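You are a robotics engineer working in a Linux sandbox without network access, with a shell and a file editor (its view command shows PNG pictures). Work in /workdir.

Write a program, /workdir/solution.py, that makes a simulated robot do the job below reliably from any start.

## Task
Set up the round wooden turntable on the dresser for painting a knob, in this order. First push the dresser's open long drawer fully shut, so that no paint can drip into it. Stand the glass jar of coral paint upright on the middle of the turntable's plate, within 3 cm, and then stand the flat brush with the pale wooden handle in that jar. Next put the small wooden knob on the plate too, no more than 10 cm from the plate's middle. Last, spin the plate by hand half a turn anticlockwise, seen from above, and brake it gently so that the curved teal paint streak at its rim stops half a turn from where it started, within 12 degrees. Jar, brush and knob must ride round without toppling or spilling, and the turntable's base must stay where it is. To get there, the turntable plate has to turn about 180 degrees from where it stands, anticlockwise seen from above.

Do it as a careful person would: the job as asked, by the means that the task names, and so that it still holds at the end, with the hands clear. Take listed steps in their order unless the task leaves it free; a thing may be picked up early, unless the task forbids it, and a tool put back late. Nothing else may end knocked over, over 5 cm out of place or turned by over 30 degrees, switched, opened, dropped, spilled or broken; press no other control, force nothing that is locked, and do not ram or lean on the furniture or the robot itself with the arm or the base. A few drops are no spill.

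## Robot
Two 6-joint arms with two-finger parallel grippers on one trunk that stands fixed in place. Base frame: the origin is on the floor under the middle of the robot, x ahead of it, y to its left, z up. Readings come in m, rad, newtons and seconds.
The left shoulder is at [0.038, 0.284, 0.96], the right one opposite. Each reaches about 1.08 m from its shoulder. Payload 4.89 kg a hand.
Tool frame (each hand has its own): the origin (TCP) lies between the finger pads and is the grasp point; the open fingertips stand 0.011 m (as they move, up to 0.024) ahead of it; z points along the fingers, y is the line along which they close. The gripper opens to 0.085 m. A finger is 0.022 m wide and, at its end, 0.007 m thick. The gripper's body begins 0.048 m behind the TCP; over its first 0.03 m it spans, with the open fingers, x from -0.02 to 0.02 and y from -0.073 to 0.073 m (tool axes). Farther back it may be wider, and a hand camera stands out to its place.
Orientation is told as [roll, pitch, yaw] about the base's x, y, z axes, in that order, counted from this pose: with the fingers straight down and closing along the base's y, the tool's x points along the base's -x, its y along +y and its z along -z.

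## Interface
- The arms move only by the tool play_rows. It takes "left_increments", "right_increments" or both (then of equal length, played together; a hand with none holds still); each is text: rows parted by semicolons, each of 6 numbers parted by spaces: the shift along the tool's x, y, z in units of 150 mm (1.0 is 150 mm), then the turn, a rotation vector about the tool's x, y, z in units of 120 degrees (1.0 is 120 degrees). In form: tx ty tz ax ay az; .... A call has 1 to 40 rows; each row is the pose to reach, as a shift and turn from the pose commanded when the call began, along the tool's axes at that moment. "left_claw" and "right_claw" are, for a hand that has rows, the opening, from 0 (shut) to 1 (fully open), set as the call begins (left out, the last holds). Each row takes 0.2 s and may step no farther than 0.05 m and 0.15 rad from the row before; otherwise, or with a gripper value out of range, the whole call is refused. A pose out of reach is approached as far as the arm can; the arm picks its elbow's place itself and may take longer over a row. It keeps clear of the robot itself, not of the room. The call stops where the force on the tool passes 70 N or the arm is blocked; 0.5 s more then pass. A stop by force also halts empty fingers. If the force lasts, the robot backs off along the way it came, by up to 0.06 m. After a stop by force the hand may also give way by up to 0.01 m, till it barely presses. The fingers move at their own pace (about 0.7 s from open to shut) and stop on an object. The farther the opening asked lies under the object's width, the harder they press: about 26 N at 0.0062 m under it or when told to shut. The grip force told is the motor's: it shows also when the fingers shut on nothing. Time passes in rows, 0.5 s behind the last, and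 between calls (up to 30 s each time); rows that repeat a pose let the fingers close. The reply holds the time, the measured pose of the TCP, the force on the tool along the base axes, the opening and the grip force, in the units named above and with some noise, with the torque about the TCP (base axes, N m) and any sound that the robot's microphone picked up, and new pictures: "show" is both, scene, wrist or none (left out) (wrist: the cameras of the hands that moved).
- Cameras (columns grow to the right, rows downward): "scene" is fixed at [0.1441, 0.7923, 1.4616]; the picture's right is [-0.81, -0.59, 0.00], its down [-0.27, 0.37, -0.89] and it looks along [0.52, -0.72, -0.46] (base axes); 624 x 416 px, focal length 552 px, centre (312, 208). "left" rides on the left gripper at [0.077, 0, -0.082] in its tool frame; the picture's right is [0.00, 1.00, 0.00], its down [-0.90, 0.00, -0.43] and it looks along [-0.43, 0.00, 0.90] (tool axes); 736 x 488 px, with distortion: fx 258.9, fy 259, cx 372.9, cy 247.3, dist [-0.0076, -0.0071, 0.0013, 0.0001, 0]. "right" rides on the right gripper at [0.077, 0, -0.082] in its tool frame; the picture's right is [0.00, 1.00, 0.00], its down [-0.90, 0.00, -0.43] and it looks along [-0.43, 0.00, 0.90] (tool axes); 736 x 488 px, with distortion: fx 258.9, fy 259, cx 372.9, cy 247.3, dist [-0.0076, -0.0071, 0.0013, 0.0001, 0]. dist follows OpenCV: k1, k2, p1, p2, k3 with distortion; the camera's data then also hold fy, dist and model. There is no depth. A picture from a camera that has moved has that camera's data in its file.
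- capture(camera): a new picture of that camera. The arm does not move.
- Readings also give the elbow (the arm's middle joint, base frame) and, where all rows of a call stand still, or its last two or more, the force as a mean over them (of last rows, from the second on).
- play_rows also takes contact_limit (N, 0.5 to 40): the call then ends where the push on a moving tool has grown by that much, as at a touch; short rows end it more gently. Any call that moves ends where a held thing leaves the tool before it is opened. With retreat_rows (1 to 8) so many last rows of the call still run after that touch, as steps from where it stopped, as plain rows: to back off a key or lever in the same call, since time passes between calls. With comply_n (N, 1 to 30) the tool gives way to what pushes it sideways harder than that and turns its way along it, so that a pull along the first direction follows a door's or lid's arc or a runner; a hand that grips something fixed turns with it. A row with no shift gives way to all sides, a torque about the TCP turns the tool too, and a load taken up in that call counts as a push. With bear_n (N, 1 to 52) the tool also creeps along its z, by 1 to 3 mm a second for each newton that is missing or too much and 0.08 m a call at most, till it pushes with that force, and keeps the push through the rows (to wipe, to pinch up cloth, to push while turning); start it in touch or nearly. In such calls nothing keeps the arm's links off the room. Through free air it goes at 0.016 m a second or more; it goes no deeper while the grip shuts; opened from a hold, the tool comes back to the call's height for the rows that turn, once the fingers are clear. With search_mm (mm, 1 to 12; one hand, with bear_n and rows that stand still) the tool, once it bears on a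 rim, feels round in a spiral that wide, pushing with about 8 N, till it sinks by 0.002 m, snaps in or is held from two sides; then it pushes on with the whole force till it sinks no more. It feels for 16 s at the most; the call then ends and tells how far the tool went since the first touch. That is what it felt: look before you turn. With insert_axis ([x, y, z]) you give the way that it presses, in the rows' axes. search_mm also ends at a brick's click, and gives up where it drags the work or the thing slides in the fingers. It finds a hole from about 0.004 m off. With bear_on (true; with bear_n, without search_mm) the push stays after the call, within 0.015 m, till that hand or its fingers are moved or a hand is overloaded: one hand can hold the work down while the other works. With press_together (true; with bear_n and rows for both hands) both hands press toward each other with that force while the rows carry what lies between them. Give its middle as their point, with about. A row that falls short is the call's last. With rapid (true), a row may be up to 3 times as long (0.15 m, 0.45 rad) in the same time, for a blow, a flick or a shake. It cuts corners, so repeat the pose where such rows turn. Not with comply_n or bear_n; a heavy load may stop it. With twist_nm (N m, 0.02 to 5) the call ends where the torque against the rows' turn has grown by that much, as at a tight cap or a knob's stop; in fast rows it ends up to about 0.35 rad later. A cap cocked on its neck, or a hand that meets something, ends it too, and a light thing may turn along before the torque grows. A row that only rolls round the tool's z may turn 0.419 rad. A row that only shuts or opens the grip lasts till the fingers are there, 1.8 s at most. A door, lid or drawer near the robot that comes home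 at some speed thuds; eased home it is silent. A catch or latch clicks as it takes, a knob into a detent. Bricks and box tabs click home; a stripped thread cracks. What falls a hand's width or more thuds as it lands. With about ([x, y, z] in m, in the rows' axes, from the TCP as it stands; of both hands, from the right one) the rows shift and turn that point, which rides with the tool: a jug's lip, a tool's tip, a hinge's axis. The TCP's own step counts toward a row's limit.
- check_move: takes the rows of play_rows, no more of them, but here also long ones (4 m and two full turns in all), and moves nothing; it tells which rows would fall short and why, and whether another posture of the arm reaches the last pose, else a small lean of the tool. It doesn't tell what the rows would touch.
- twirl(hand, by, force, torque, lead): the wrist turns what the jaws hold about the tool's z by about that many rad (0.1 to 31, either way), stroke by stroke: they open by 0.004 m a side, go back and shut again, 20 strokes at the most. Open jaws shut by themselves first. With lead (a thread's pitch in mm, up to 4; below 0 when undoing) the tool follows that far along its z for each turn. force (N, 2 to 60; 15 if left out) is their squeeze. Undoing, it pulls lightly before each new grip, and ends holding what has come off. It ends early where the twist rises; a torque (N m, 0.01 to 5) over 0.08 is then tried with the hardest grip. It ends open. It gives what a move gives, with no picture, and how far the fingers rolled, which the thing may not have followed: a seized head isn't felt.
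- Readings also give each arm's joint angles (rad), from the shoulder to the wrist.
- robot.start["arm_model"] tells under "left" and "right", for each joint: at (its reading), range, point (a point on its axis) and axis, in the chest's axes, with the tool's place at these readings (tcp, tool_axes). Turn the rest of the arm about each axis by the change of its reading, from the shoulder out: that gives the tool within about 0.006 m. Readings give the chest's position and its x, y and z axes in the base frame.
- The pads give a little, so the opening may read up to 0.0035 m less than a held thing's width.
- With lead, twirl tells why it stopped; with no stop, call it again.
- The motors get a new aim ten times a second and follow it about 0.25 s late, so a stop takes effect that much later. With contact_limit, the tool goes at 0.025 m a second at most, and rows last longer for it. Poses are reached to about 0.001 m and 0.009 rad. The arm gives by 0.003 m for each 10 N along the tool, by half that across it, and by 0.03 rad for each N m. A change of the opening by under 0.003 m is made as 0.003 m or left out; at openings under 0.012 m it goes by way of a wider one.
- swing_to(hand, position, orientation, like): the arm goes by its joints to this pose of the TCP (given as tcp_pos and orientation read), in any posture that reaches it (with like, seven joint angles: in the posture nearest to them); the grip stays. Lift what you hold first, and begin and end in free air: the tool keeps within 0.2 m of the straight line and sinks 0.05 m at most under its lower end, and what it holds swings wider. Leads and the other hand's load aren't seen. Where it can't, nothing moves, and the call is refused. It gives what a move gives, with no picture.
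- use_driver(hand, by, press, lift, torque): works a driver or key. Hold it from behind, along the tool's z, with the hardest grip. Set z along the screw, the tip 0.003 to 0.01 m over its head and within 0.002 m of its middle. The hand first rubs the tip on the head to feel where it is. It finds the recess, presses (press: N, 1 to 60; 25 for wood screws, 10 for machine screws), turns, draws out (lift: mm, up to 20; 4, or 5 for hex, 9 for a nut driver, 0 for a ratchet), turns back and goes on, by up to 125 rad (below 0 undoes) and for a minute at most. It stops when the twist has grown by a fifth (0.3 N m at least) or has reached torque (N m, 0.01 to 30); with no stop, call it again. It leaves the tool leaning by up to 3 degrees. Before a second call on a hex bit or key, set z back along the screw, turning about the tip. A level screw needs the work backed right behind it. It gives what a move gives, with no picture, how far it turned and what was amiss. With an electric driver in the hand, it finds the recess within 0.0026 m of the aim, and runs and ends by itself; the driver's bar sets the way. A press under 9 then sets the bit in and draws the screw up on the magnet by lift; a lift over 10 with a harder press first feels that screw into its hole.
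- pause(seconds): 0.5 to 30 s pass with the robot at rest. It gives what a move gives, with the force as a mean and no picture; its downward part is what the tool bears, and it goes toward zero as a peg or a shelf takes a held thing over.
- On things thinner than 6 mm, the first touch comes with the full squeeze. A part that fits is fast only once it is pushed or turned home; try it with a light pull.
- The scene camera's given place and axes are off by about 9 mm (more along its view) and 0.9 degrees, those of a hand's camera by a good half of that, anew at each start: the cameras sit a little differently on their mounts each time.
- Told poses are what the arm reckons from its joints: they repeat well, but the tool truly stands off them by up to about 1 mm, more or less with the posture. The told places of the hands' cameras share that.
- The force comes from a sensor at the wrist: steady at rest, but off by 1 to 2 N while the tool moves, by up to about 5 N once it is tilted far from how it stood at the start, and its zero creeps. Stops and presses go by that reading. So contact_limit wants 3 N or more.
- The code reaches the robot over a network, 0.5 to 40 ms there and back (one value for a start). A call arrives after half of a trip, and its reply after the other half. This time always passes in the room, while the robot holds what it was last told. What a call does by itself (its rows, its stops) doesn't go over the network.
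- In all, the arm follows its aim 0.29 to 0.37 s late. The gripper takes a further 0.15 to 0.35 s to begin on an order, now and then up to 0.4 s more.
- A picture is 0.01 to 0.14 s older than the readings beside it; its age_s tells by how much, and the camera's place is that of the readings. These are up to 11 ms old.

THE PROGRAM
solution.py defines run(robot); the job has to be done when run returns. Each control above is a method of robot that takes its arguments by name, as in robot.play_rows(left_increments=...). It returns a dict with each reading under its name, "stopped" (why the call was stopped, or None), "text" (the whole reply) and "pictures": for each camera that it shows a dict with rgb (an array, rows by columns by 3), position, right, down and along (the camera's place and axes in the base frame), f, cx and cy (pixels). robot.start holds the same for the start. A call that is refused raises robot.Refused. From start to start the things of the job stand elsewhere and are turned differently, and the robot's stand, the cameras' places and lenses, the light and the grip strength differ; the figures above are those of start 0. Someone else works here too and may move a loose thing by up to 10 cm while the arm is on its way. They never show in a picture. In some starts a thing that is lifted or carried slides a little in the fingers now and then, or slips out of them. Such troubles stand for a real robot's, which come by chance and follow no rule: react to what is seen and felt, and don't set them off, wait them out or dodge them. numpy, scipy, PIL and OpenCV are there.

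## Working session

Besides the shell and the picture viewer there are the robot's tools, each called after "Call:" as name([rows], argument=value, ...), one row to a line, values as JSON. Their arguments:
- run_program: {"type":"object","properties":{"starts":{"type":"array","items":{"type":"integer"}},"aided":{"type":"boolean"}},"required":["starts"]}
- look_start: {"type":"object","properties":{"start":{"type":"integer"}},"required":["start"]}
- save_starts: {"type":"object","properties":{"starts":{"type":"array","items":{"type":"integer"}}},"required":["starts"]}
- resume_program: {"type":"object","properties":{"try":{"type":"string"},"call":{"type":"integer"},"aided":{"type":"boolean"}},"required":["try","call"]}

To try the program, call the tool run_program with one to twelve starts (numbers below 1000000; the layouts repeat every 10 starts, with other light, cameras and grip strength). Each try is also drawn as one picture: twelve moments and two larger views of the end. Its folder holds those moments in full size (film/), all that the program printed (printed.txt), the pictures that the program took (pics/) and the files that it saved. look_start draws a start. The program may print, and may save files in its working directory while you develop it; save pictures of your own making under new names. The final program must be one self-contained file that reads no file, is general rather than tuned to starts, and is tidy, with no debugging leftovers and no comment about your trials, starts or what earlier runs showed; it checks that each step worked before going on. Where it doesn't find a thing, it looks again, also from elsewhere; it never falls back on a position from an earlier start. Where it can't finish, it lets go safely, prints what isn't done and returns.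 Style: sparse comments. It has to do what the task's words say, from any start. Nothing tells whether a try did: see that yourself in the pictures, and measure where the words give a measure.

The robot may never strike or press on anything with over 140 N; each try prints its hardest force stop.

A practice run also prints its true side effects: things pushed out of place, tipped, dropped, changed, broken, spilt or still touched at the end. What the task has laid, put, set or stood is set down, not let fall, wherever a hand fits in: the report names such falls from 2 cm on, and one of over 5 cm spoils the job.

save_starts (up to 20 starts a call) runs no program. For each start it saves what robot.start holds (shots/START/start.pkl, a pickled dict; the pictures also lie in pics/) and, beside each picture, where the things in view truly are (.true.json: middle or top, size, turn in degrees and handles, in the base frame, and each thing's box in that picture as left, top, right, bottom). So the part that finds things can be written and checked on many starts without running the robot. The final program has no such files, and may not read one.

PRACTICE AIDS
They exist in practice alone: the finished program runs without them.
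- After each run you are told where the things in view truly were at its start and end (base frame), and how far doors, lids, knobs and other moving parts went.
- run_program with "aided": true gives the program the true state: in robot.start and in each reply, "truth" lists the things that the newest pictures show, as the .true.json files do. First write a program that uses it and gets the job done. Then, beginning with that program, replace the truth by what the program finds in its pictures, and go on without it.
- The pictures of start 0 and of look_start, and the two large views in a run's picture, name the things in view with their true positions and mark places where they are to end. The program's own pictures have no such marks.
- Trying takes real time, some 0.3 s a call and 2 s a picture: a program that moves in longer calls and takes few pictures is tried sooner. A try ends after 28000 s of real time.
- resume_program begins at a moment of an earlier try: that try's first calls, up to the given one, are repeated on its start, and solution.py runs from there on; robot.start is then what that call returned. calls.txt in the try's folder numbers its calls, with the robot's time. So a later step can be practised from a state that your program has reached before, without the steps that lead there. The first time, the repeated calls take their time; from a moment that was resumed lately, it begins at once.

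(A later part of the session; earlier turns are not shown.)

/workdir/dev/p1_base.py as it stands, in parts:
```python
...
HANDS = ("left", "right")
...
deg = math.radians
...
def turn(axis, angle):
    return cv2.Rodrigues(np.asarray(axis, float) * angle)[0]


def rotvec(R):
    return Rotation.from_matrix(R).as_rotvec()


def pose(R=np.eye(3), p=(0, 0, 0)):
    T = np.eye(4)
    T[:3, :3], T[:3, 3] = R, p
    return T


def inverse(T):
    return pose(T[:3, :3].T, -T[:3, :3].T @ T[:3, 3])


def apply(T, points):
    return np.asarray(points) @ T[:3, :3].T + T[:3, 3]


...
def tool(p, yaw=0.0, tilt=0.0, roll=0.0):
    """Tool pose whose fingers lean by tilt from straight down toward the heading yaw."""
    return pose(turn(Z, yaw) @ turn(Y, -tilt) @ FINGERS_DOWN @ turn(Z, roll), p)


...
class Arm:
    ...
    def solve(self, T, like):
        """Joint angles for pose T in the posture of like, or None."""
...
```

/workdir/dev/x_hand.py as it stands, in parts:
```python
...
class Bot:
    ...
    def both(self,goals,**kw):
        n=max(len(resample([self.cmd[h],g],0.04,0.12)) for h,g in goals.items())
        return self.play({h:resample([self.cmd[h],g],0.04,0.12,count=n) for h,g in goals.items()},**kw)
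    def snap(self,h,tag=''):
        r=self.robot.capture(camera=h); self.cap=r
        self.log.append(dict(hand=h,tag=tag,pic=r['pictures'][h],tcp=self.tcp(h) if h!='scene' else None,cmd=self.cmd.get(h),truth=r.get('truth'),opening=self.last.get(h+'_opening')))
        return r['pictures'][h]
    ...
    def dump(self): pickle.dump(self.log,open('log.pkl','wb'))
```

Call:
run_program(starts=[4])

```text
start 4: the program ran to its end; ended at 16 s after 18 calls; force stops 0; side effects: none; picture: runs/003_start4/film.png
truly, at the start (base frame, m): middle dresser drawer middle [0.688, 0.05, 0.544], slid to 0.1 (shut 0.0, open 0.3); mixing jar middle [0.674, 0.35, 0.948], turned 131.0 degrees; turntable top [0.71, 0.05, 0.941], turned -90.0 degrees; flat brush middle [0.713, -0.146, 0.913], turned 0.0 degrees; wooden knob middle [0.745, 0.509, 0.92], turned -63.0 degrees; turntable plate middle [0.71, 0.05, 0.933], turned to -0.0 degrees (shut 0.0, open 360.0)
truly, at the end (base frame, m): middle dresser drawer middle [0.688, 0.05, 0.544], slid to 0.1 (shut 0.0, open 0.3); mixing jar middle [0.674, 0.35, 0.948], turned 131.0 degrees; turntable top [0.71, 0.05, 0.941], turned -90.0 degrees; flat brush middle [0.713, -0.146, 0.913], turned 0.0 degrees; wooden knob middle [0.745, 0.509, 0.92], turned -63.0 degrees; turntable plate middle [0.71, 0.05, 0.933], turned to -0.0 degrees (shut 0.0, open 360.0); cotton rag middle [0.816, -0.31, 0.916], its own corners [[0.834, -0.301, 0.907], [0.922, -0.363, 0.906], [0.782, -0.426, 0.933], [0.711, -0.222, 0.908]], 52% lying open
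truly, parts that move: middle dresser drawer slides from 0 (shut) to 300 (open) mm: 100 at the start, 100 to 100 on the way, 100 at the end; turntable plate turns from 0 (shut) to 360 (open) degrees: -0 at the start, -0 to -0 on the way, -0 at the end; right top drawer pull turns from 0 (shut) to 100 (open) degrees: 0 at the start, 0 to 0 on the way, 0 at the end; left top drawer pull turns from 0 (shut) to 100 (open) degrees: 0 at the start, 0 to 0 on the way, 0 at the end; left top dresser drawer slides from 0 (shut) to 300 (open) mm: 0 at the start, 0 to 0 on the way, 0 at the end; right top dresser drawer slides from 0 (shut) to 300 (open) mm: 0 at the start, 0 to 0 on the way, 0 at the end
time: 16.2
left_tcp_pos: [0.56, 0.2701, 1.2498]
left_orientation: [0.002, -0.436, 0.002]
left_contact_force: [0.1, -0.1, -1.8]
left_moment: [0.05, -0.11, -0.05]
left_opening: 0.0851
left_gripper_force: 0.0
left_joint angles: [0.04, -0.178, 0.0, 1.625, 1.88, 1.59, 0.038]
left_elbow: [-0.0159, 0.4159, 1.3779]
right_tcp_pos: [0.5599, -0.25, 1.2505]
right_orientation: [0.002, -0.438, -0.003]
right_contact_force: [1.1, -0.9, 0.9]
right_moment: [0.1, 0.2, 0.04]
right_opening: 0.0851
right_gripper_force: 0.1
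right_joint angles: [0.089, -0.162, 0.0, 1.611, 1.883, 1.609, 0.084]
right_elbow: [-0.0089, -0.4192, 1.3788]
left joints allow a turn about the tool's z of: [2.967, -2.967]
right joints allow a turn about the tool's z of: [2.967, -3.142]
chest position: [-0.0004, -0.0002, 0.9599]
chest axes: [[1.0, 0.0, 0.0002], [0.0, 1.0, 0.0], [-0.0002, 0.0, 1.0]]
taken
dict_keys(['stopped', 'text', 'taken', 'pictures']) dict_keys(['stopped', 'text', 'time', 'left_tcp_pos', 'left_orientation', 'left_contact_force', 'left_moment', 'left_opening', 'left_gripper_force', 'left_joint angles', 'left_elbow', 'right_tcp_pos', 'right_orientation', 'right_contact_force', 'right_moment', 'right_opening', 'right_gripper_force', 'right_joint angles', 'right_elbow', "left joints allow a turn about the tool's z of", "right joints allow a turn about the tool's z of", 'chest position', 'chest axes', 'pictures'])
left [ 0.0772  0.0001 -0.0806] [-0.4316  0.0007  0.902 ] [-0.0001  1.     -0.0009] 0.021
right [ 0.0764  0.0001 -0.0804] [-0.4273 -0.0011  0.9041] [-0.0061  1.     -0.0018] 0.025
left [ 0.078  -0.0002 -0.0818] [-0.432   0.0007  0.9019] [ 0.      1.     -0.0008] 0.017
right [ 0.0768 -0.0004 -0.0803] [-0.4324 -0.001   0.9017] [-0.0036  1.     -0.0006] 0.034
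left [ 0.0774 -0.     -0.0805] [-0.4322  0.001   0.9018] [ 0.0012  1.0001 -0.0005] 0.047
right [ 0.0768 -0.     -0.0804] [-0.4328  0.001   0.9014] [ 0.0013  1.     -0.0003] 0.04
left [ 0.0767 -0.0004 -0.0811] [-0.4291 -0.0033  0.9032] [-0.0043  0.9999  0.0016] 0.036
right [ 0.0763  0.     -0.0805] [-0.4308  0.0021  0.9025] [-0.0022  1.     -0.0033] 0.019
left [ 0.0769  0.0002 -0.0806] [-0.4301 -0.0022  0.9028] [-0.0015  1.      0.0019] 0.026
right [ 0.0771  0.0005 -0.0804] [-0.432  -0.0027  0.9019] [0.0019 1.     0.004 ] 0.043
left [ 0.0768 -0.0003 -0.0809] [-0.4286  0.0023  0.9036] [ 0.0007  1.     -0.0022] 0.022
right [ 0.0766  0.0001 -0.0805] [-0.4299 -0.0009  0.9029] [-0.003   1.     -0.0005] 0.026
```

```bash
cd /workdir; ls runs/003_start4 runs/003_start4/pics | head -50; cat runs/003_start4/calls.txt | cut -c1-150 | head -5; cd dev; cat > mont.py <<'EOF'
import sys
from PIL import Image
def mont(files,out,cols=2,scale=1.0):
    ims=[Image.open(f).convert('RGB') if isinstance(f,str) else Image.fromarray(f) for f in files]
    w=max(i.size[0] for i in ims); h=max(i.size[1] for i in ims)
    M=Image.new('RGB',(w*cols,h*((len(ims)+cols-1)//cols)))
    for j,im in enumerate(ims): M.paste(im,((j%cols)*w,(j//cols)*h))
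    if scale!=1: M=M.resize((int(M.size[0]*scale),int(M.size[1]*scale)),Image.LANCZOS)
    M.save(out)
if __name__=='__main__':
    mont(sys.argv[3:],'/tmp/a.png',int(sys.argv[1]),float(sys.argv[2]))
EOF
python3 -c "
import pickle; from mont import mont
L=pickle.load(open('../runs/003_start4/log.pkl','rb'))
mont([L[i]['pic']['rgb'] for i in (0,1,2,3,6,9)],'/tmp/a.png')"
```

```text
runs/003_start4:
calls.txt
film
film.png
log.pkl
pics
printed.txt
solution.py

runs/003_start4/pics:
000_left.json
000_left.png
000_right.json
000_right.png
000_scene.json
000_scene.png
002_left.json
002_left.png
003_right.json
003_right.png
005_left.json
005_left.png
006_right.json
006_right.png
009_left.json
009_left.png
010_right.json
010_right.png
012_left.json
012_left.png
013_right.json
013_right.png
016_left.json
016_left.png
017_right.json
017_right.png
019_left.json
019_left.png
020_right.json
020_right.png
1 1.9 s play_rows
2 1.9 s capture
3 1.9 s capture
4 4.4 s play_rows
5 4.4 s capture
```

View /tmp/a.png

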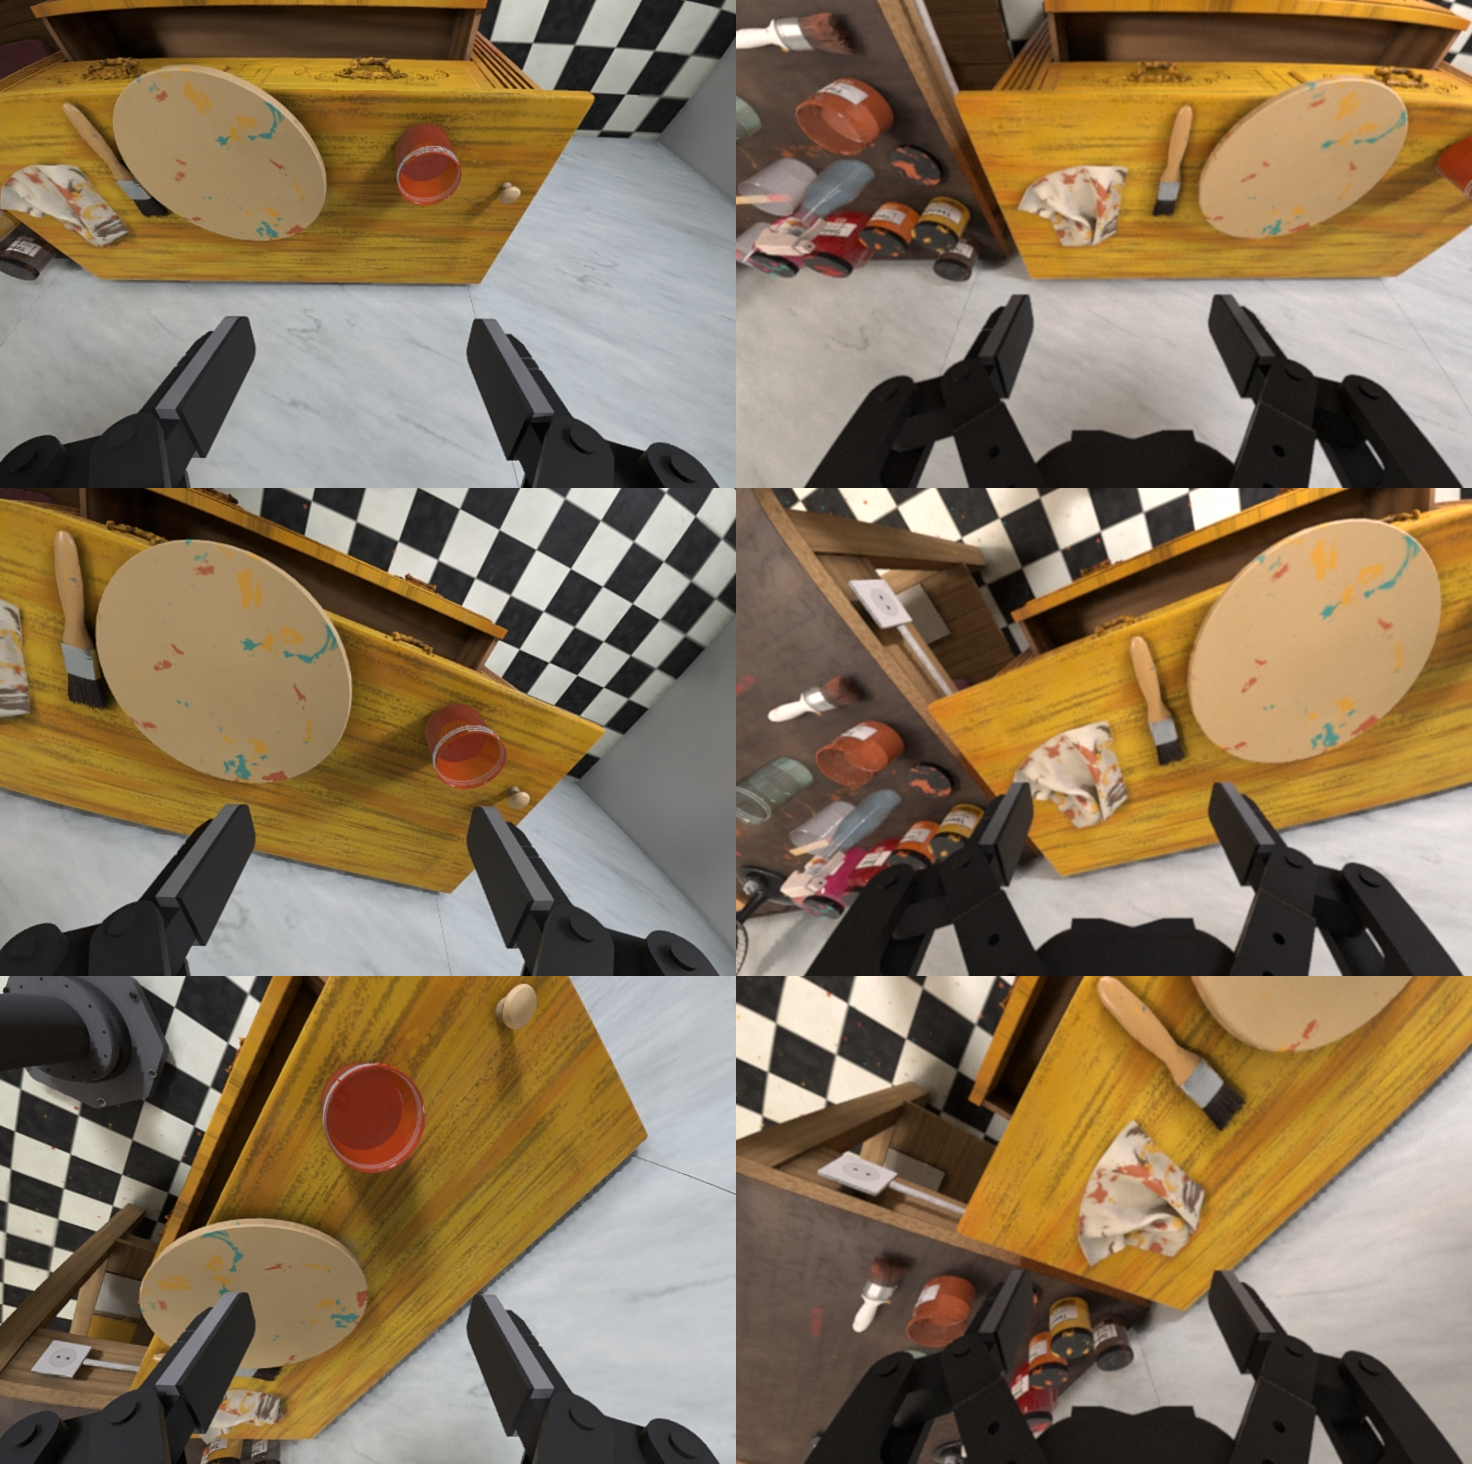

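```bash
cd /workdir/dev && cat > e1.py <<'EOF'

def run(robot):
    b=Bot(robot)
    views=[((0.56,0.27,1.25),0,20,0),((0.62,0.20,1.16),20,5,0),((0.60,0.30,1.10),-15,50,0),((0.70,0.28,1.15),0,15,55),((0.70,0.28,1.15),0,15,-55),((0.70,0.24,1.16),-45,35,30),((0.72,0.36,1.16),45,35,-30),((0.80,0.27,1.20),0,20,0)]
    for p,yaw,tilt,roll in views:
        goals={'left':tool(p,deg(yaw),deg(tilt),deg(roll)),'right':tool((p[0],0.02-p[1],p[2]),-deg(yaw),deg(tilt),-deg(roll))}
        b.both(goals)
        for h in HANDS:
            b.snap(h)
    b.dump()
EOF
cat p1_base.py x_hand.py e1.py > ../solution.py
```

```text
(no output)
```

Call:
run_program(starts=[1,5,16,7], aided=true)

```text
start 1: the program ran to its end; ended at 25 s after 24 calls; force stops 0; side effects: none; picture: runs/004_start1/film.png
truly, at the start (base frame, m): middle dresser drawer middle [0.688, -0.05, 0.544], slid to 0.1 (shut 0.0, open 0.3); mixing jar middle [0.947, 0.307, 0.948], turned 175.0 degrees; turntable top [0.71, -0.05, 0.941], turned -90.0 degrees; flat brush middle [0.902, -0.049, 0.913], turned -71.0 degrees; wooden knob middle [0.887, 0.108, 0.92], turned -32.0 degrees; turntable plate middle [0.71, -0.05, 0.933], turned to -0.0 degrees (shut 0.0, open 360.0)
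truly, at the end (base frame, m): middle dresser drawer middle [0.688, -0.05, 0.544], slid to 0.1 (shut 0.0, open 0.3); mixing jar middle [0.947, 0.307, 0.948], turned 175.0 degrees; turntable top [0.71, -0.05, 0.941], turned -90.0 degrees; flat brush middle [0.902, -0.049, 0.913], turned -71.0 degrees; wooden knob middle [0.887, 0.108, 0.92], turned -32.0 degrees; turntable plate middle [0.71, -0.05, 0.933], turned to -0.0 degrees (shut 0.0, open 360.0); cotton rag middle [0.816, -0.411, 0.916], its own corners [[0.834, -0.401, 0.907], [0.922, -0.463, 0.906], [0.782, -0.526, 0.933], [0.71, -0.322, 0.908]], 52% lying open; right top dresser drawer middle [0.798, -0.27, 0.755], slid to 0.0 (shut 0.0, open 0.3)
truly, parts that move: middle dresser drawer slides from 0 (shut) to 300 (open) mm: 100 at the start, 100 to 100 on the way, 100 at the end; turntable plate turns from 0 (shut) to 360 (open) degrees: -0 at the start, -0 to -0 on the way, -0 at the end; left top drawer pull turns from 0 (shut) to 100 (open) degrees: 0 at the start, 0 to 0 on the way, 0 at the end; right top drawer pull turns from 0 (shut) to 100 (open) degrees: 0 at the start, 0 to 0 on the way, 0 at the end; left top dresser drawer slides from 0 (shut) to 300 (open) mm: 0 at the start, 0 to 0 on the way, 0 at the end; right top dresser drawer slides from 0 (shut) to 300 (open) mm: 0 at the start, 0 to 0 on the way, 0 at the end

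start 5: the program ran to its end; ended at 25 s after 24 calls; force stops 0; side effects: none; picture: runs/004_start5/film.png
truly, at the start (base frame, m): middle dresser drawer middle [0.738, 0.0, 0.544], slid to 0.1 (shut 0.0, open 0.3); mixing jar middle [1.046, 0.356, 0.948], turned 51.0 degrees; turntable top [0.76, 0.0, 0.941], turned -90.0 degrees; flat brush middle [0.998, -0.147, 0.913], turned 163.0 degrees; wooden knob middle [0.764, 0.272, 0.92], turned 82.0 degrees; turntable plate middle [0.76, 0.0, 0.933], turned to -0.0 degrees (shut 0.0, open 360.0)
truly, at the end (base frame, m): middle dresser drawer middle [0.738, 0.0, 0.544], slid to 0.1 (shut 0.0, open 0.3); mixing jar middle [1.046, 0.356, 0.948], turned 51.0 degrees; turntable top [0.76, 0.0, 0.941], turned -90.0 degrees; flat brush middle [0.998, -0.147, 0.913], turned 163.0 degrees; wooden knob middle [0.764, 0.272, 0.92], turned 82.0 degrees; turntable plate middle [0.76, 0.0, 0.933], turned to -0.0 degrees (shut 0.0, open 360.0); cotton rag middle [0.866, -0.361, 0.916], its own corners [[0.884, -0.351, 0.907], [0.972, -0.413, 0.906], [0.832, -0.476, 0.933], [0.76, -0.272, 0.908]], 52% lying open
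truly, parts that move: middle dresser drawer slides from 0 (shut) to 300 (open) mm: 100 at the start, 100 to 100 on the way, 100 at the end; turntable plate turns from 0 (shut) to 360 (open) degrees: -0 at the start, -0 to -0 on the way, -0 at the end; left top drawer pull turns from 0 (shut) to 100 (open) degrees: 0 at the start, 0 to 0 on the way, 0 at the end; right top drawer pull turns from 0 (shut) to 100 (open) degrees: 0 at the start, 0 to 0 on the way, 0 at the end; right top dresser drawer slides from 0 (shut) to 300 (open) mm: 0 at the start, 0 to 0 on the way, 0 at the end; left top dresser drawer slides from 0 (shut) to 300 (open) mm: 0 at the start, 0 to 0 on the way, 0 at the end

start 16: the program ran to its end; ended at 25 s after 24 calls; force stops 0; side effects: none; picture: runs/004_start16/film.png
truly, at the start (base frame, m): middle dresser drawer middle [0.638, 0.0, 0.544], slid to 0.1 (shut 0.0, open 0.3); mixing jar middle [0.803, 0.405, 0.948], turned 0.0 degrees; turntable top [0.66, 0.0, 0.941], turned -90.0 degrees; flat brush middle [0.836, -0.059, 0.913], turned -99.0 degrees; wooden knob middle [0.783, 0.316, 0.92], turned 74.0 degrees; turntable plate middle [0.66, 0.0, 0.933], turned to -0.0 degrees (shut 0.0, open 360.0)
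truly, at the end (base frame, m): middle dresser drawer middle [0.638, 0.0, 0.544], slid to 0.1 (shut 0.0, open 0.3); mixing jar middle [0.803, 0.405, 0.948], turned 0.0 degrees; turntable top [0.66, 0.0, 0.941], turned -90.0 degrees; flat brush middle [0.836, -0.059, 0.913], turned -99.0 degrees; wooden knob middle [0.783, 0.316, 0.92], turned 74.0 degrees; turntable plate middle [0.66, 0.0, 0.933], turned to -0.0 degrees (shut 0.0, open 360.0); cotton rag middle [0.766, -0.361, 0.916], its own corners [[0.784, -0.351, 0.907], [0.872, -0.413, 0.906], [0.732, -0.476, 0.933], [0.66, -0.272, 0.908]], 52% lying open; right top dresser drawer middle [0.748, -0.22, 0.755], slid to 0.0 (shut 0.0, open 0.3)
truly, parts that move: middle dresser drawer slides from 0 (shut) to 300 (open) mm: 100 at the start, 100 to 100 on the way, 100 at the end; turntable plate turns from 0 (shut) to 360 (open) degrees: -0 at the start, -0 to -0 on the way, -0 at the end; left top drawer pull turns from 0 (shut) to 100 (open) degrees: 0 at the start, 0 to 0 on the way, 0 at the end; right top drawer pull turns from 0 (shut) to 100 (open) degrees: 0 at the start, 0 to 0 on the way, 0 at the end; left top dresser drawer slides from 0 (shut) to 300 (open) mm: 0 at the start, 0 to 0 on the way, 0 at the end; right top dresser drawer slides from 0 (shut) to 300 (open) mm: 0 at the start, 0 to 0 on the way, 0 at the end

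start 7: the program ran to its end; ended at 28 s after 24 calls; force stops 0; side effects: none; picture: runs/004_start7/film.png
truly, at the start (base frame, m): middle dresser drawer middle [0.638, 0.0, 0.544], slid to 0.1 (shut 0.0, open 0.3); mixing jar middle [0.973, 0.345, 0.948], turned 10.0 degrees; turntable top [0.66, 0.0, 0.941], turned -90.0 degrees; flat brush middle [0.825, -0.138, 0.913], turned 94.0 degrees; wooden knob middle [0.895, 0.436, 0.92], turned -37.0 degrees; turntable plate middle [0.66, 0.0, 0.933], turned to -0.0 degrees (shut 0.0, open 360.0)
truly, at the end (base frame, m): middle dresser drawer middle [0.638, 0.0, 0.544], slid to 0.1 (shut 0.0, open 0.3); mixing jar middle [0.973, 0.345, 0.948], turned 10.0 degrees; turntable top [0.66, 0.0, 0.941], turned -90.0 degrees; flat brush middle [0.825, -0.138, 0.913], turned 94.0 degrees; wooden knob middle [0.895, 0.436, 0.92], turned -37.0 degrees; turntable plate middle [0.66, 0.0, 0.933], turned to -0.0 degrees (shut 0.0, open 360.0); cotton rag middle [0.766, -0.361, 0.916], its own corners [[0.784, -0.351, 0.907], [0.872, -0.413, 0.906], [0.732, -0.476, 0.933], [0.66, -0.272, 0.908]], 52% lying open; right top dresser drawer middle [0.748, -0.22, 0.755], slid to 0.0 (shut 0.0, open 0.3)
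truly, parts that move: middle dresser drawer slides from 0 (shut) to 300 (open) mm: 100 at the start, 100 to 100 on the way, 100 at the end; turntable plate turns from 0 (shut) to 360 (open) degrees: -0 at the start, -0 to -0 on the way, -0 at the end; left top drawer pull turns from 0 (shut) to 100 (open) degrees: 0 at the start, 0 to 0 on the way, 0 at the end; right top drawer pull turns from 0 (shut) to 100 (open) degrees: 0 at the start, 0 to 0 on the way, 0 at the end; right top dresser drawer slides from 0 (shut) to 300 (open) mm: 0 at the start, 0 to 0 on the way, 0 at the end; left top dresser drawer slides from 0 (shut) to 300 (open) mm: 0 at the start, 0 to 0 on the way, 0 at the end
```

```bash
cd /workdir/dev && cat > p2_cam.py <<'EOF'


# ---------------------------------------------------------------- cameras

class Grid:
    """A raster on a level plane: rows run along x, columns along y."""

    def __init__(self, middle, half, cell):
        half = np.broadcast_to(half, 2)
        self.cell = cell
        self.corner = np.asarray(middle[:2], float) - half
        self.shape = tuple(np.round(2 * half / cell).astype(int) + 1)
        self.xy = self.place(np.moveaxis(np.indices(self.shape), 0, -1))

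    def place(self, index):
        return self.corner + np.asarray(index) * self.cell

    def index(self, xy):
        return (np.asarray(xy)[..., :2] - self.corner) / self.cell

    def points(self, z):
        return np.dstack([self.xy, np.full(self.shape, z)])

    def distance(self, p):
        return np.linalg.norm(self.xy - np.asarray(p)[:2], axis=-1)


class View:
    """A hand camera's picture. mounts holds each camera's correction to its told place."""

    def __init__(self, hand, picture, mounts, opening=0.085):
        self.hand, self.mounts, self.opening = hand, mounts, opening
        self.rgb = np.asarray(picture["rgb"], np.float32)
        axes = np.array([picture["right"], picture["down"], picture["along"]]).T
        self.told = pose(Rotation.from_matrix(axes).as_matrix(), picture["position"])
        self.f = np.array([picture["f"], picture.get("fy", picture["f"])])
        self.centre = np.array([picture["cx"], picture["cy"]])
        self.dist = np.array(picture.get("dist", np.zeros(5)), float)
        self.clear = self._beside_fingers()

    @property
    def place(self):
        return self.told @ self.mounts[self.hand]

    @property
    def eye(self):
        return self.place[:3, 3]

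    def _beside_fingers(self):
        """Mask of the pixels that the gripper itself cannot cover."""
        covered = np.zeros(self.rgb.shape[:2], np.uint8)
        camera = np.array([[0, 1, 0], [-0.903, 0, -0.43], [-0.43, 0, 0.903]])
        y = self.opening / 2
        boxes = [(0.018, s * (y - 0.008), s * (y + 0.020), -0.03, 0.028 - 0.15 * self.opening) for s in (-1, 1)]
        boxes += [(0.024, s * min(y - 0.01, 0.01), s * (y + 0.045), -0.075, -0.018) for s in (-1, 1)]
        boxes += [(0.04, -0.04, 0.04, -0.085, -0.064)]
        for x, y0, y1, z0, z1 in boxes:
            c = (np.array(list(itertools.product((-x, x), (y0, y1), (z0, z1)))) - CAMERA_AT) @ camera.T
            uv = c[:, :2] / c[:, 2:] * self.f + self.centre
            cv2.fillConvexPoly(covered, cv2.convexHull(uv.astype(np.int32)), 1)
        return covered == 0

    def project(self, points, place=None):
        c = apply(inverse(self.place if place is None else place), points)
        depth = np.maximum(c[..., 2], 1e-6)
        x, y = np.clip(c[..., 0] / depth, -2, 2), np.clip(c[..., 1] / depth, -2, 2)
        k1, k2, p1, p2, k3 = self.dist
        r = x * x + y * y
        k = 1 + r * (k1 + r * (k2 + r * k3))
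        u = x * k + 2 * p1 * x * y + p2 * (r + 2 * x * x)
        v = y * k + 2 * p2 * x * y + p1 * (r + 2 * y * y)
        uv = np.stack([u, v], -1) * self.f + self.centre
        return np.where(((depth > 0.01) & (r < 3.9))[..., None], uv, -1000.0)

    def directions(self, uv):
        """Lines of sight in the camera's own axes."""
        K = np.array([[self.f[0], 0, self.centre[0]], [0, self.f[1], self.centre[1]], [0, 0, 1]])
        n = cv2.undistortPoints(np.asarray(uv, float).reshape(-1, 1, 2), K, self.dist)[:, 0]
        return np.column_stack([n, np.ones(len(n))])

    def on_plane(self, uv, z):
        rays = self.directions(uv) @ self.place[:3, :3].T
        return self.eye + rays * ((z - self.eye[2]) / rays[:, 2])[:, None]

    def sample(self, points, image=None, fingers=False):
        """Picture values at an array of points, and which of the points are in sight."""
        points = np.asarray(points)
        uv = self.project(points).astype(np.float32)
        uv = uv if points.ndim == 3 else uv.reshape(1, -1, 2)
        image = self.rgb if image is None else image
        values = cv2.remap(image, uv, None, cv2.INTER_LINEAR, borderMode=cv2.BORDER_REPLICATE)
        clear = np.ones_like(self.clear) if fingers else self.clear
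        seen = cv2.remap(clear.astype(np.uint8), uv, None, cv2.INTER_NEAREST) > 0
        return values.reshape(points.shape[:-1] + image.shape[2:]), seen.reshape(points.shape[:-1])


CAMERA_AT = np.array([0.077, 0.0, -0.081])


def blur(image, sigma):
    return cv2.GaussianBlur(np.asarray(image, np.float32), (0, 0), sigma)


def colours(rgb):
    """Log ratios red/green and green/blue, and log brightness."""
    r, g, b = np.moveaxis(np.log(rgb + 6.0), -1, 0)
    return r - g, g - b, (r + g) / 2


def yellowness(rgb):
    warm, yellow, _ = colours(rgb)
    return (yellow > 0.75) & (warm > -0.05) & (warm < 0.6)


def peak(score):
    """Sub-cell place of the highest score, or None if it lies on the border."""
    i, j = np.unravel_index(np.argmax(score), score.shape)
    if not (0 < i < score.shape[0] - 1 and 0 < j < score.shape[1] - 1):
        return None
    s = score[i - 1:i + 2, j - 1:j + 2].astype(float)
    slope = np.array([s[2, 1] - s[0, 1], s[1, 2] - s[1, 0]]) / 2
    mixed = (s[2, 2] + s[0, 0] - s[0, 2] - s[2, 0]) / 4
    curve = -np.array([[s[2, 1] + s[0, 1] - 2 * s[1, 1], mixed], [mixed, s[1, 2] + s[1, 0] - 2 * s[1, 1]]])
    if np.linalg.eigvalsh(curve)[0] < 1e-3:
        return None
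    return np.array([i, j]) + np.clip(np.linalg.solve(curve, slope), -1, 1), curve


def rough_height(views):
    """Height at which the pictures of the yellow top agree best."""
    grid = Grid((0.85, 0), (0.45, 0.75), 0.006)
    soft = [blur(v.rgb, 1.5) for v in views]
    costs = {}
    for z in np.arange(0.70, 1.03, 0.01):
        maps = []
        for v, image in zip(views, soft):
            rgb, seen = v.sample(grid.points(z), image)
            maps.append(np.where(seen, yellowness(rgb), np.nan))
        count, votes = np.isfinite(maps).sum(0), np.nansum(maps, 0)
        costs[z] = (votes * (count - votes)).sum() / max((votes * (count - 1)).sum(), 1)
    return min(costs, key=costs.get)


def match_grain(views, z, cell, reach):
    """Patches of the top's grain found in two pictures: (view, view, pixel, pixel, weight)."""
    grid, half = Grid((0.85, 0), (0.45, 0.75), cell), 14
    points, maps = grid.points(z), []
    for v in views:
        rgb, seen = v.sample(points)
        away = points - v.eye
        coarse = (away * away).sum(-1) / (v.f[0] * np.maximum(-away[..., 2], 0.01))
        wood = blur(yellowness(blur(rgb, 1.5)) & seen & (coarse < 0.004), half / 2) > 0.95
        light = colours(rgb)[2]
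        maps.append((blur(light, 0.0012 / cell) - blur(light, 0.008 / cell), wood))
    found, far = [], half + reach
    for (a, (A, wood_a)), (b, (B, wood_b)) in itertools.combinations(enumerate(maps), 2):
        shared = (wood_a & wood_b)[far:-far:half, far:-far:half]
        spots = np.argwhere(shared) * half + far
        here, there, weights = [], [], []
        for i, j in spots[::max(1, len(spots) // 50)]:
            score = cv2.matchTemplate(B[i - far:i + far + 1, j - far:j + far + 1],
                                      A[i - half:i + half + 1, j - half:j + half + 1], cv2.TM_CCOEFF_NORMED)
            best = peak(score) if score.max() > 0.7 else None
            if best is not None:
                here.append([*grid.place((i, j)), z])
                there.append([*grid.place(best[0] - reach + (i, j)), z])
                weights.append(np.linalg.cholesky(best[1] / np.trace(best[1])).T)
        if len(here) >= 4:
            va, vb = views[a], views[b]
            found.append((a, b, va.directions(va.project(here)), vb.directions(vb.project(there)), np.array(weights)))
    return found


def calibrate(views, mounts):
    """Fit both cameras' mounts and the top's height to the grain seen from several poses."""
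    x = np.zeros(13)
    x[12] = rough_height(views)
    nudge = lambda v: pose(turn(v[3:6], 1.0), v[:3])

    def residuals(x, matches, scale):
        fix = dict(zip(HANDS, (nudge(x[:6]), nudge(x[6:12]))))
        places = [v.told @ fix[v.hand] for v in views]

        def spot(k, rays):
            rays = rays @ places[k][:3, :3].T
            return places[k][:2, 3] + rays[:, :2] * ((x[12] - places[k][2, 3]) / rays[:, 2:])

        out = [np.einsum("nij,nj->ni", w, spot(a, ra) - spot(b, rb)).ravel() / scale for a, b, ra, rb, w in matches]
        return np.concatenate(out + [x[:12] / 0.02])

    for cell, reach, scale in ((0.003, 11, 0.002), (0.002, 5, 0.0007), (0.0014, 4, 0.0004)):
        matches = match_grain(views, x[12], cell, reach)
        if sum(len(m[2]) for m in matches) < 100:
            return None
        fit = least_squares(residuals, x, args=(matches, scale), loss="cauchy", x_scale=0.005)
        x = fit.x
        mounts.update(zip(HANDS, (nudge(x[:6]), nudge(x[6:12]))))
        if DEBUG: print(len(fit.fun) // 2, np.round(np.median(abs(fit.fun)) * scale * 1000, 2), np.round(x * 1000, 1))
    return x[12] if np.median(abs(fit.fun)) < 1.5 else None
EOF
cat > t_common.py <<'EOF'
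import glob,pickle,time,json,sys
DEBUG=True
for f in sorted(glob.glob('p[1-4]_*.py')): exec(compile(open(f).read(),f,'exec'))
from mont import mont
np.set_printoptions(precision=4,suppress=True,linewidth=200)
def load(run):
    L=pickle.load(open(f'../runs/{run}/log.pkl','rb'))
    mounts={h:np.eye(4) for h in HANDS}
    return [View(l['hand'],l['pic'],mounts,l['opening']) for l in L if l['hand']!='scene'],mounts,L
def u8(a): return np.clip(a,0,255).astype(np.uint8)
EOF
cat > t_cal.py <<'EOF'
exec(open('t_common.py').read())
for run in ['003_start4','004_start1','004_start5','004_start16','004_start7']:
    V,m,L=load(run); t=time.time()
    print(run,rough_height(V)); z=calibrate(V,m); print(z,time.time()-t)
    pickle.dump((m,z),open(f'../runs/{run}/cal.pkl','wb'))
    if len(V)>12:
        for sub in ([0,1,2,3,6,7,8,9,4,5],[0,1,10,11,12,13,14,15]):
            DEBUG=False; m2={h:np.eye(4) for h in HANDS}
            V2=[View(L[i]['hand'],L[i]['pic'],m2) for i in sub]
            z=calibrate(V2,m2); DEBUG=True
            print('  sub',z,[np.round(1000*np.r_[m2[h][:3,3]-m[h][:3,3],rotvec(m2[h][:3,:3])-rotvec(m[h][:3,:3])],1) for h in HANDS])
EOF
python3 t_cal.py
```

```text
003_start4 0.9200000000000002
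373 0.13 [  4.1  -4.8  15.6  -0.3   6.9  -9.5  -6.9  -0.8  -6.1 -11.4   6.5  -1.8 903.9]
1540 0.12 [  3.8  -4.6  15.1  -0.5   8.4 -12.3  -6.5  -1.3  -5.5 -11.9   6.   -4.5 903.7]
1931 0.15 [  3.8  -4.4  14.6  -0.4   8.7 -13.5  -6.2  -1.2  -5.9 -12.2   4.9  -2.7 903.6]
0.903623537644928 4.689225673675537
004_start1 0.9100000000000001
922 0.13 [  2.4   2.1   4.8   7.8  12.   -1.8  -0.3  -2.1  -9.7 -12.8  -4.5  -4.6 903.9]
3087 0.12 [  2.3   1.9   5.1   7.8  12.2  -1.8  -0.5  -2.2  -9.7 -13.1  -4.3  -4.6 903.7]
4193 0.15 [  2.2   1.8   5.1   7.8  12.1  -1.4  -0.4  -2.4  -9.7 -13.5  -4.5  -4.4 903.7]
0.9036837260036447 6.676011323928833
  sub 0.9038015925829754 [array([ 0.1,  0.2,  0.1, -0. , -0.3,  0.1]), array([ 0.2,  0. ,  0.2,  0. , -0.1,  0.4])]
  sub 0.9038441756676067 [array([-0.2, -0.1, -0.4, -0.3, -0.7,  1.3]), array([-0.3, -0.3,  0.1, -0.2,  0.2,  0.1])]
004_start5 0.9100000000000001
672 0.18 [  3.8   1.4  -8.6   4.4   3.2  -6.   -2.3   0.2   2.1  -8.8   0.3  13.7 903.3]
2609 0.14 [  3.8   1.4  -8.6   4.4   3.3  -6.3  -2.3   0.2   2.2  -9.   -0.   13.6 903.2]
3896 0.18 [  3.9   1.2  -8.6   4.3   2.7  -6.3  -2.6  -0.    2.3  -9.2   0.7  14.4 903. ]
0.9030212422806666 6.244342088699341
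  sub 0.9026399477785674 [array([-0.2, -0.3, -0.7, -0.4,  0.7,  0.1]), array([-0.2, -1. ,  0.6, -1.1,  0.8,  1. ])]
  sub 0.9033265818961496 [array([-0. ,  0.5, -0.4,  0.3, -0.8,  0.8]), array([ 0.2,  1.2, -0.6,  1. , -0.3, -1.2])]
004_start16 0.9000000000000001
1000 0.23 [ -1.    0.5   9.8  -8.8  -3.    3.3  -0.5   5.6   3.    2.4   4.9  11.  904.6]
3160 0.19 [ -1.    0.3   9.9  -9.1  -3.3   3.6  -0.5   5.2   3.1   1.7   4.9  10.8 904.4]
4602 0.21 [ -1.    0.1  10.1  -9.3  -3.3   3.4  -0.5   5.2   3.3   1.6   5.1  10.5 904.3]
0.9042577829418936 6.567049980163574
  sub 0.9043161731112006 [array([-0.1,  0.2, -0.4,  0.3,  0.5,  1.1]), array([-0.8,  0.5,  0.3,  1.1,  2.1, -1.3])]
  sub 0.9043072062340923 [array([ 0.2, -0.1,  0.2,  0.2, -2. ,  1. ]), array([-0.1, -0.4,  0.3,  0.2,  1. ,  0. ])]
004_start7 0.9000000000000001
1138 0.18 [  1.6  -0.8  -9.    2.2  -3.1   8.   -0.3   4.7   2.6  -2.5   8.5   9.6 903.4]
3474 0.18 [  1.8  -1.3  -9.    1.5  -4.    8.2  -0.1   4.7   2.6  -2.5   8.    9.5 903.2]
4606 0.2 [  1.9  -1.8  -9.    0.7  -4.6   8.4  -0.1   4.6   2.7  -2.4   7.9   9.5 902.9]
0.9029421733133579 6.425963640213013
  sub 0.9030557956762036 [array([-0.2,  0.8, -0.7,  1.3,  0.9,  1. ]), array([-0.1, -0.1,  0.3,  0.1,  0.7,  0.5])]
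  sub 0.9027508195108184 [array([ 0. , -0.1,  0.6,  0.3, -0.2, -0.4]), array([-0. , -0.7, -0.1, -1.4, -0.7,  0.2])]
```

```bash
cd /workdir/dev && cat >> t_common.py <<'EOF'
def loadcal(run):
    V,m,L=load(run); m2,z=pickle.load(open(f'../runs/{run}/cal.pkl','rb')); m.update(m2); return V,z,L
EOF
cat > t_o.py <<'EOF'
exec(open('t_common.py').read())
V,z,L=loadcal('004_start5')
g=Grid((0.85,0),(0.36,0.7),0.001)
S=[]
for v in V:
    rgb,seen=v.sample(g.points(z)); S.append(np.where(seen[...,None],rgb,np.nan))
med=u8(np.nan_to_num(np.nanmedian(np.array(S),0))).copy()
for x in np.arange(0.5,1.21,0.1):
    i=int(g.index([x,0])[0]); cv2.line(med,(0,i),(20,i),(0,255,255),1); cv2.putText(med,f'{x:.1f}',(22,i+4),0,0.4,(0,255,255))
for y in np.arange(-0.6,0.7,0.1):
    j=int(g.index([0,y])[1]); cv2.line(med,(j,0),(j,20),(0,255,255),1); cv2.putText(med,f'{y:.1f}',(j-10,32),0,0.4,(0,255,255))
V,z,L=loadcal('003_start4')
ims=[]
g=Grid((0.71,0.05),0.175,0.0005); ims.append(u8(V[2].sample(g.points(0.94))[0]))
g=Grid((0.713,-0.146),(0.175,0.0875),0.0005); a=u8(V[9].sample(g.points(0.915))[0]); b=u8(V[3].sample(g.points(0.915))[0]); ims.append(np.hstack([a[:,:350],b[:,:350]]))
bot=np.hstack(ims)
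mont([med,bot],'/tmp/a.png',1)
EOF
python3 t_o.py 2>/dev/null
```

```text
(no output)
```

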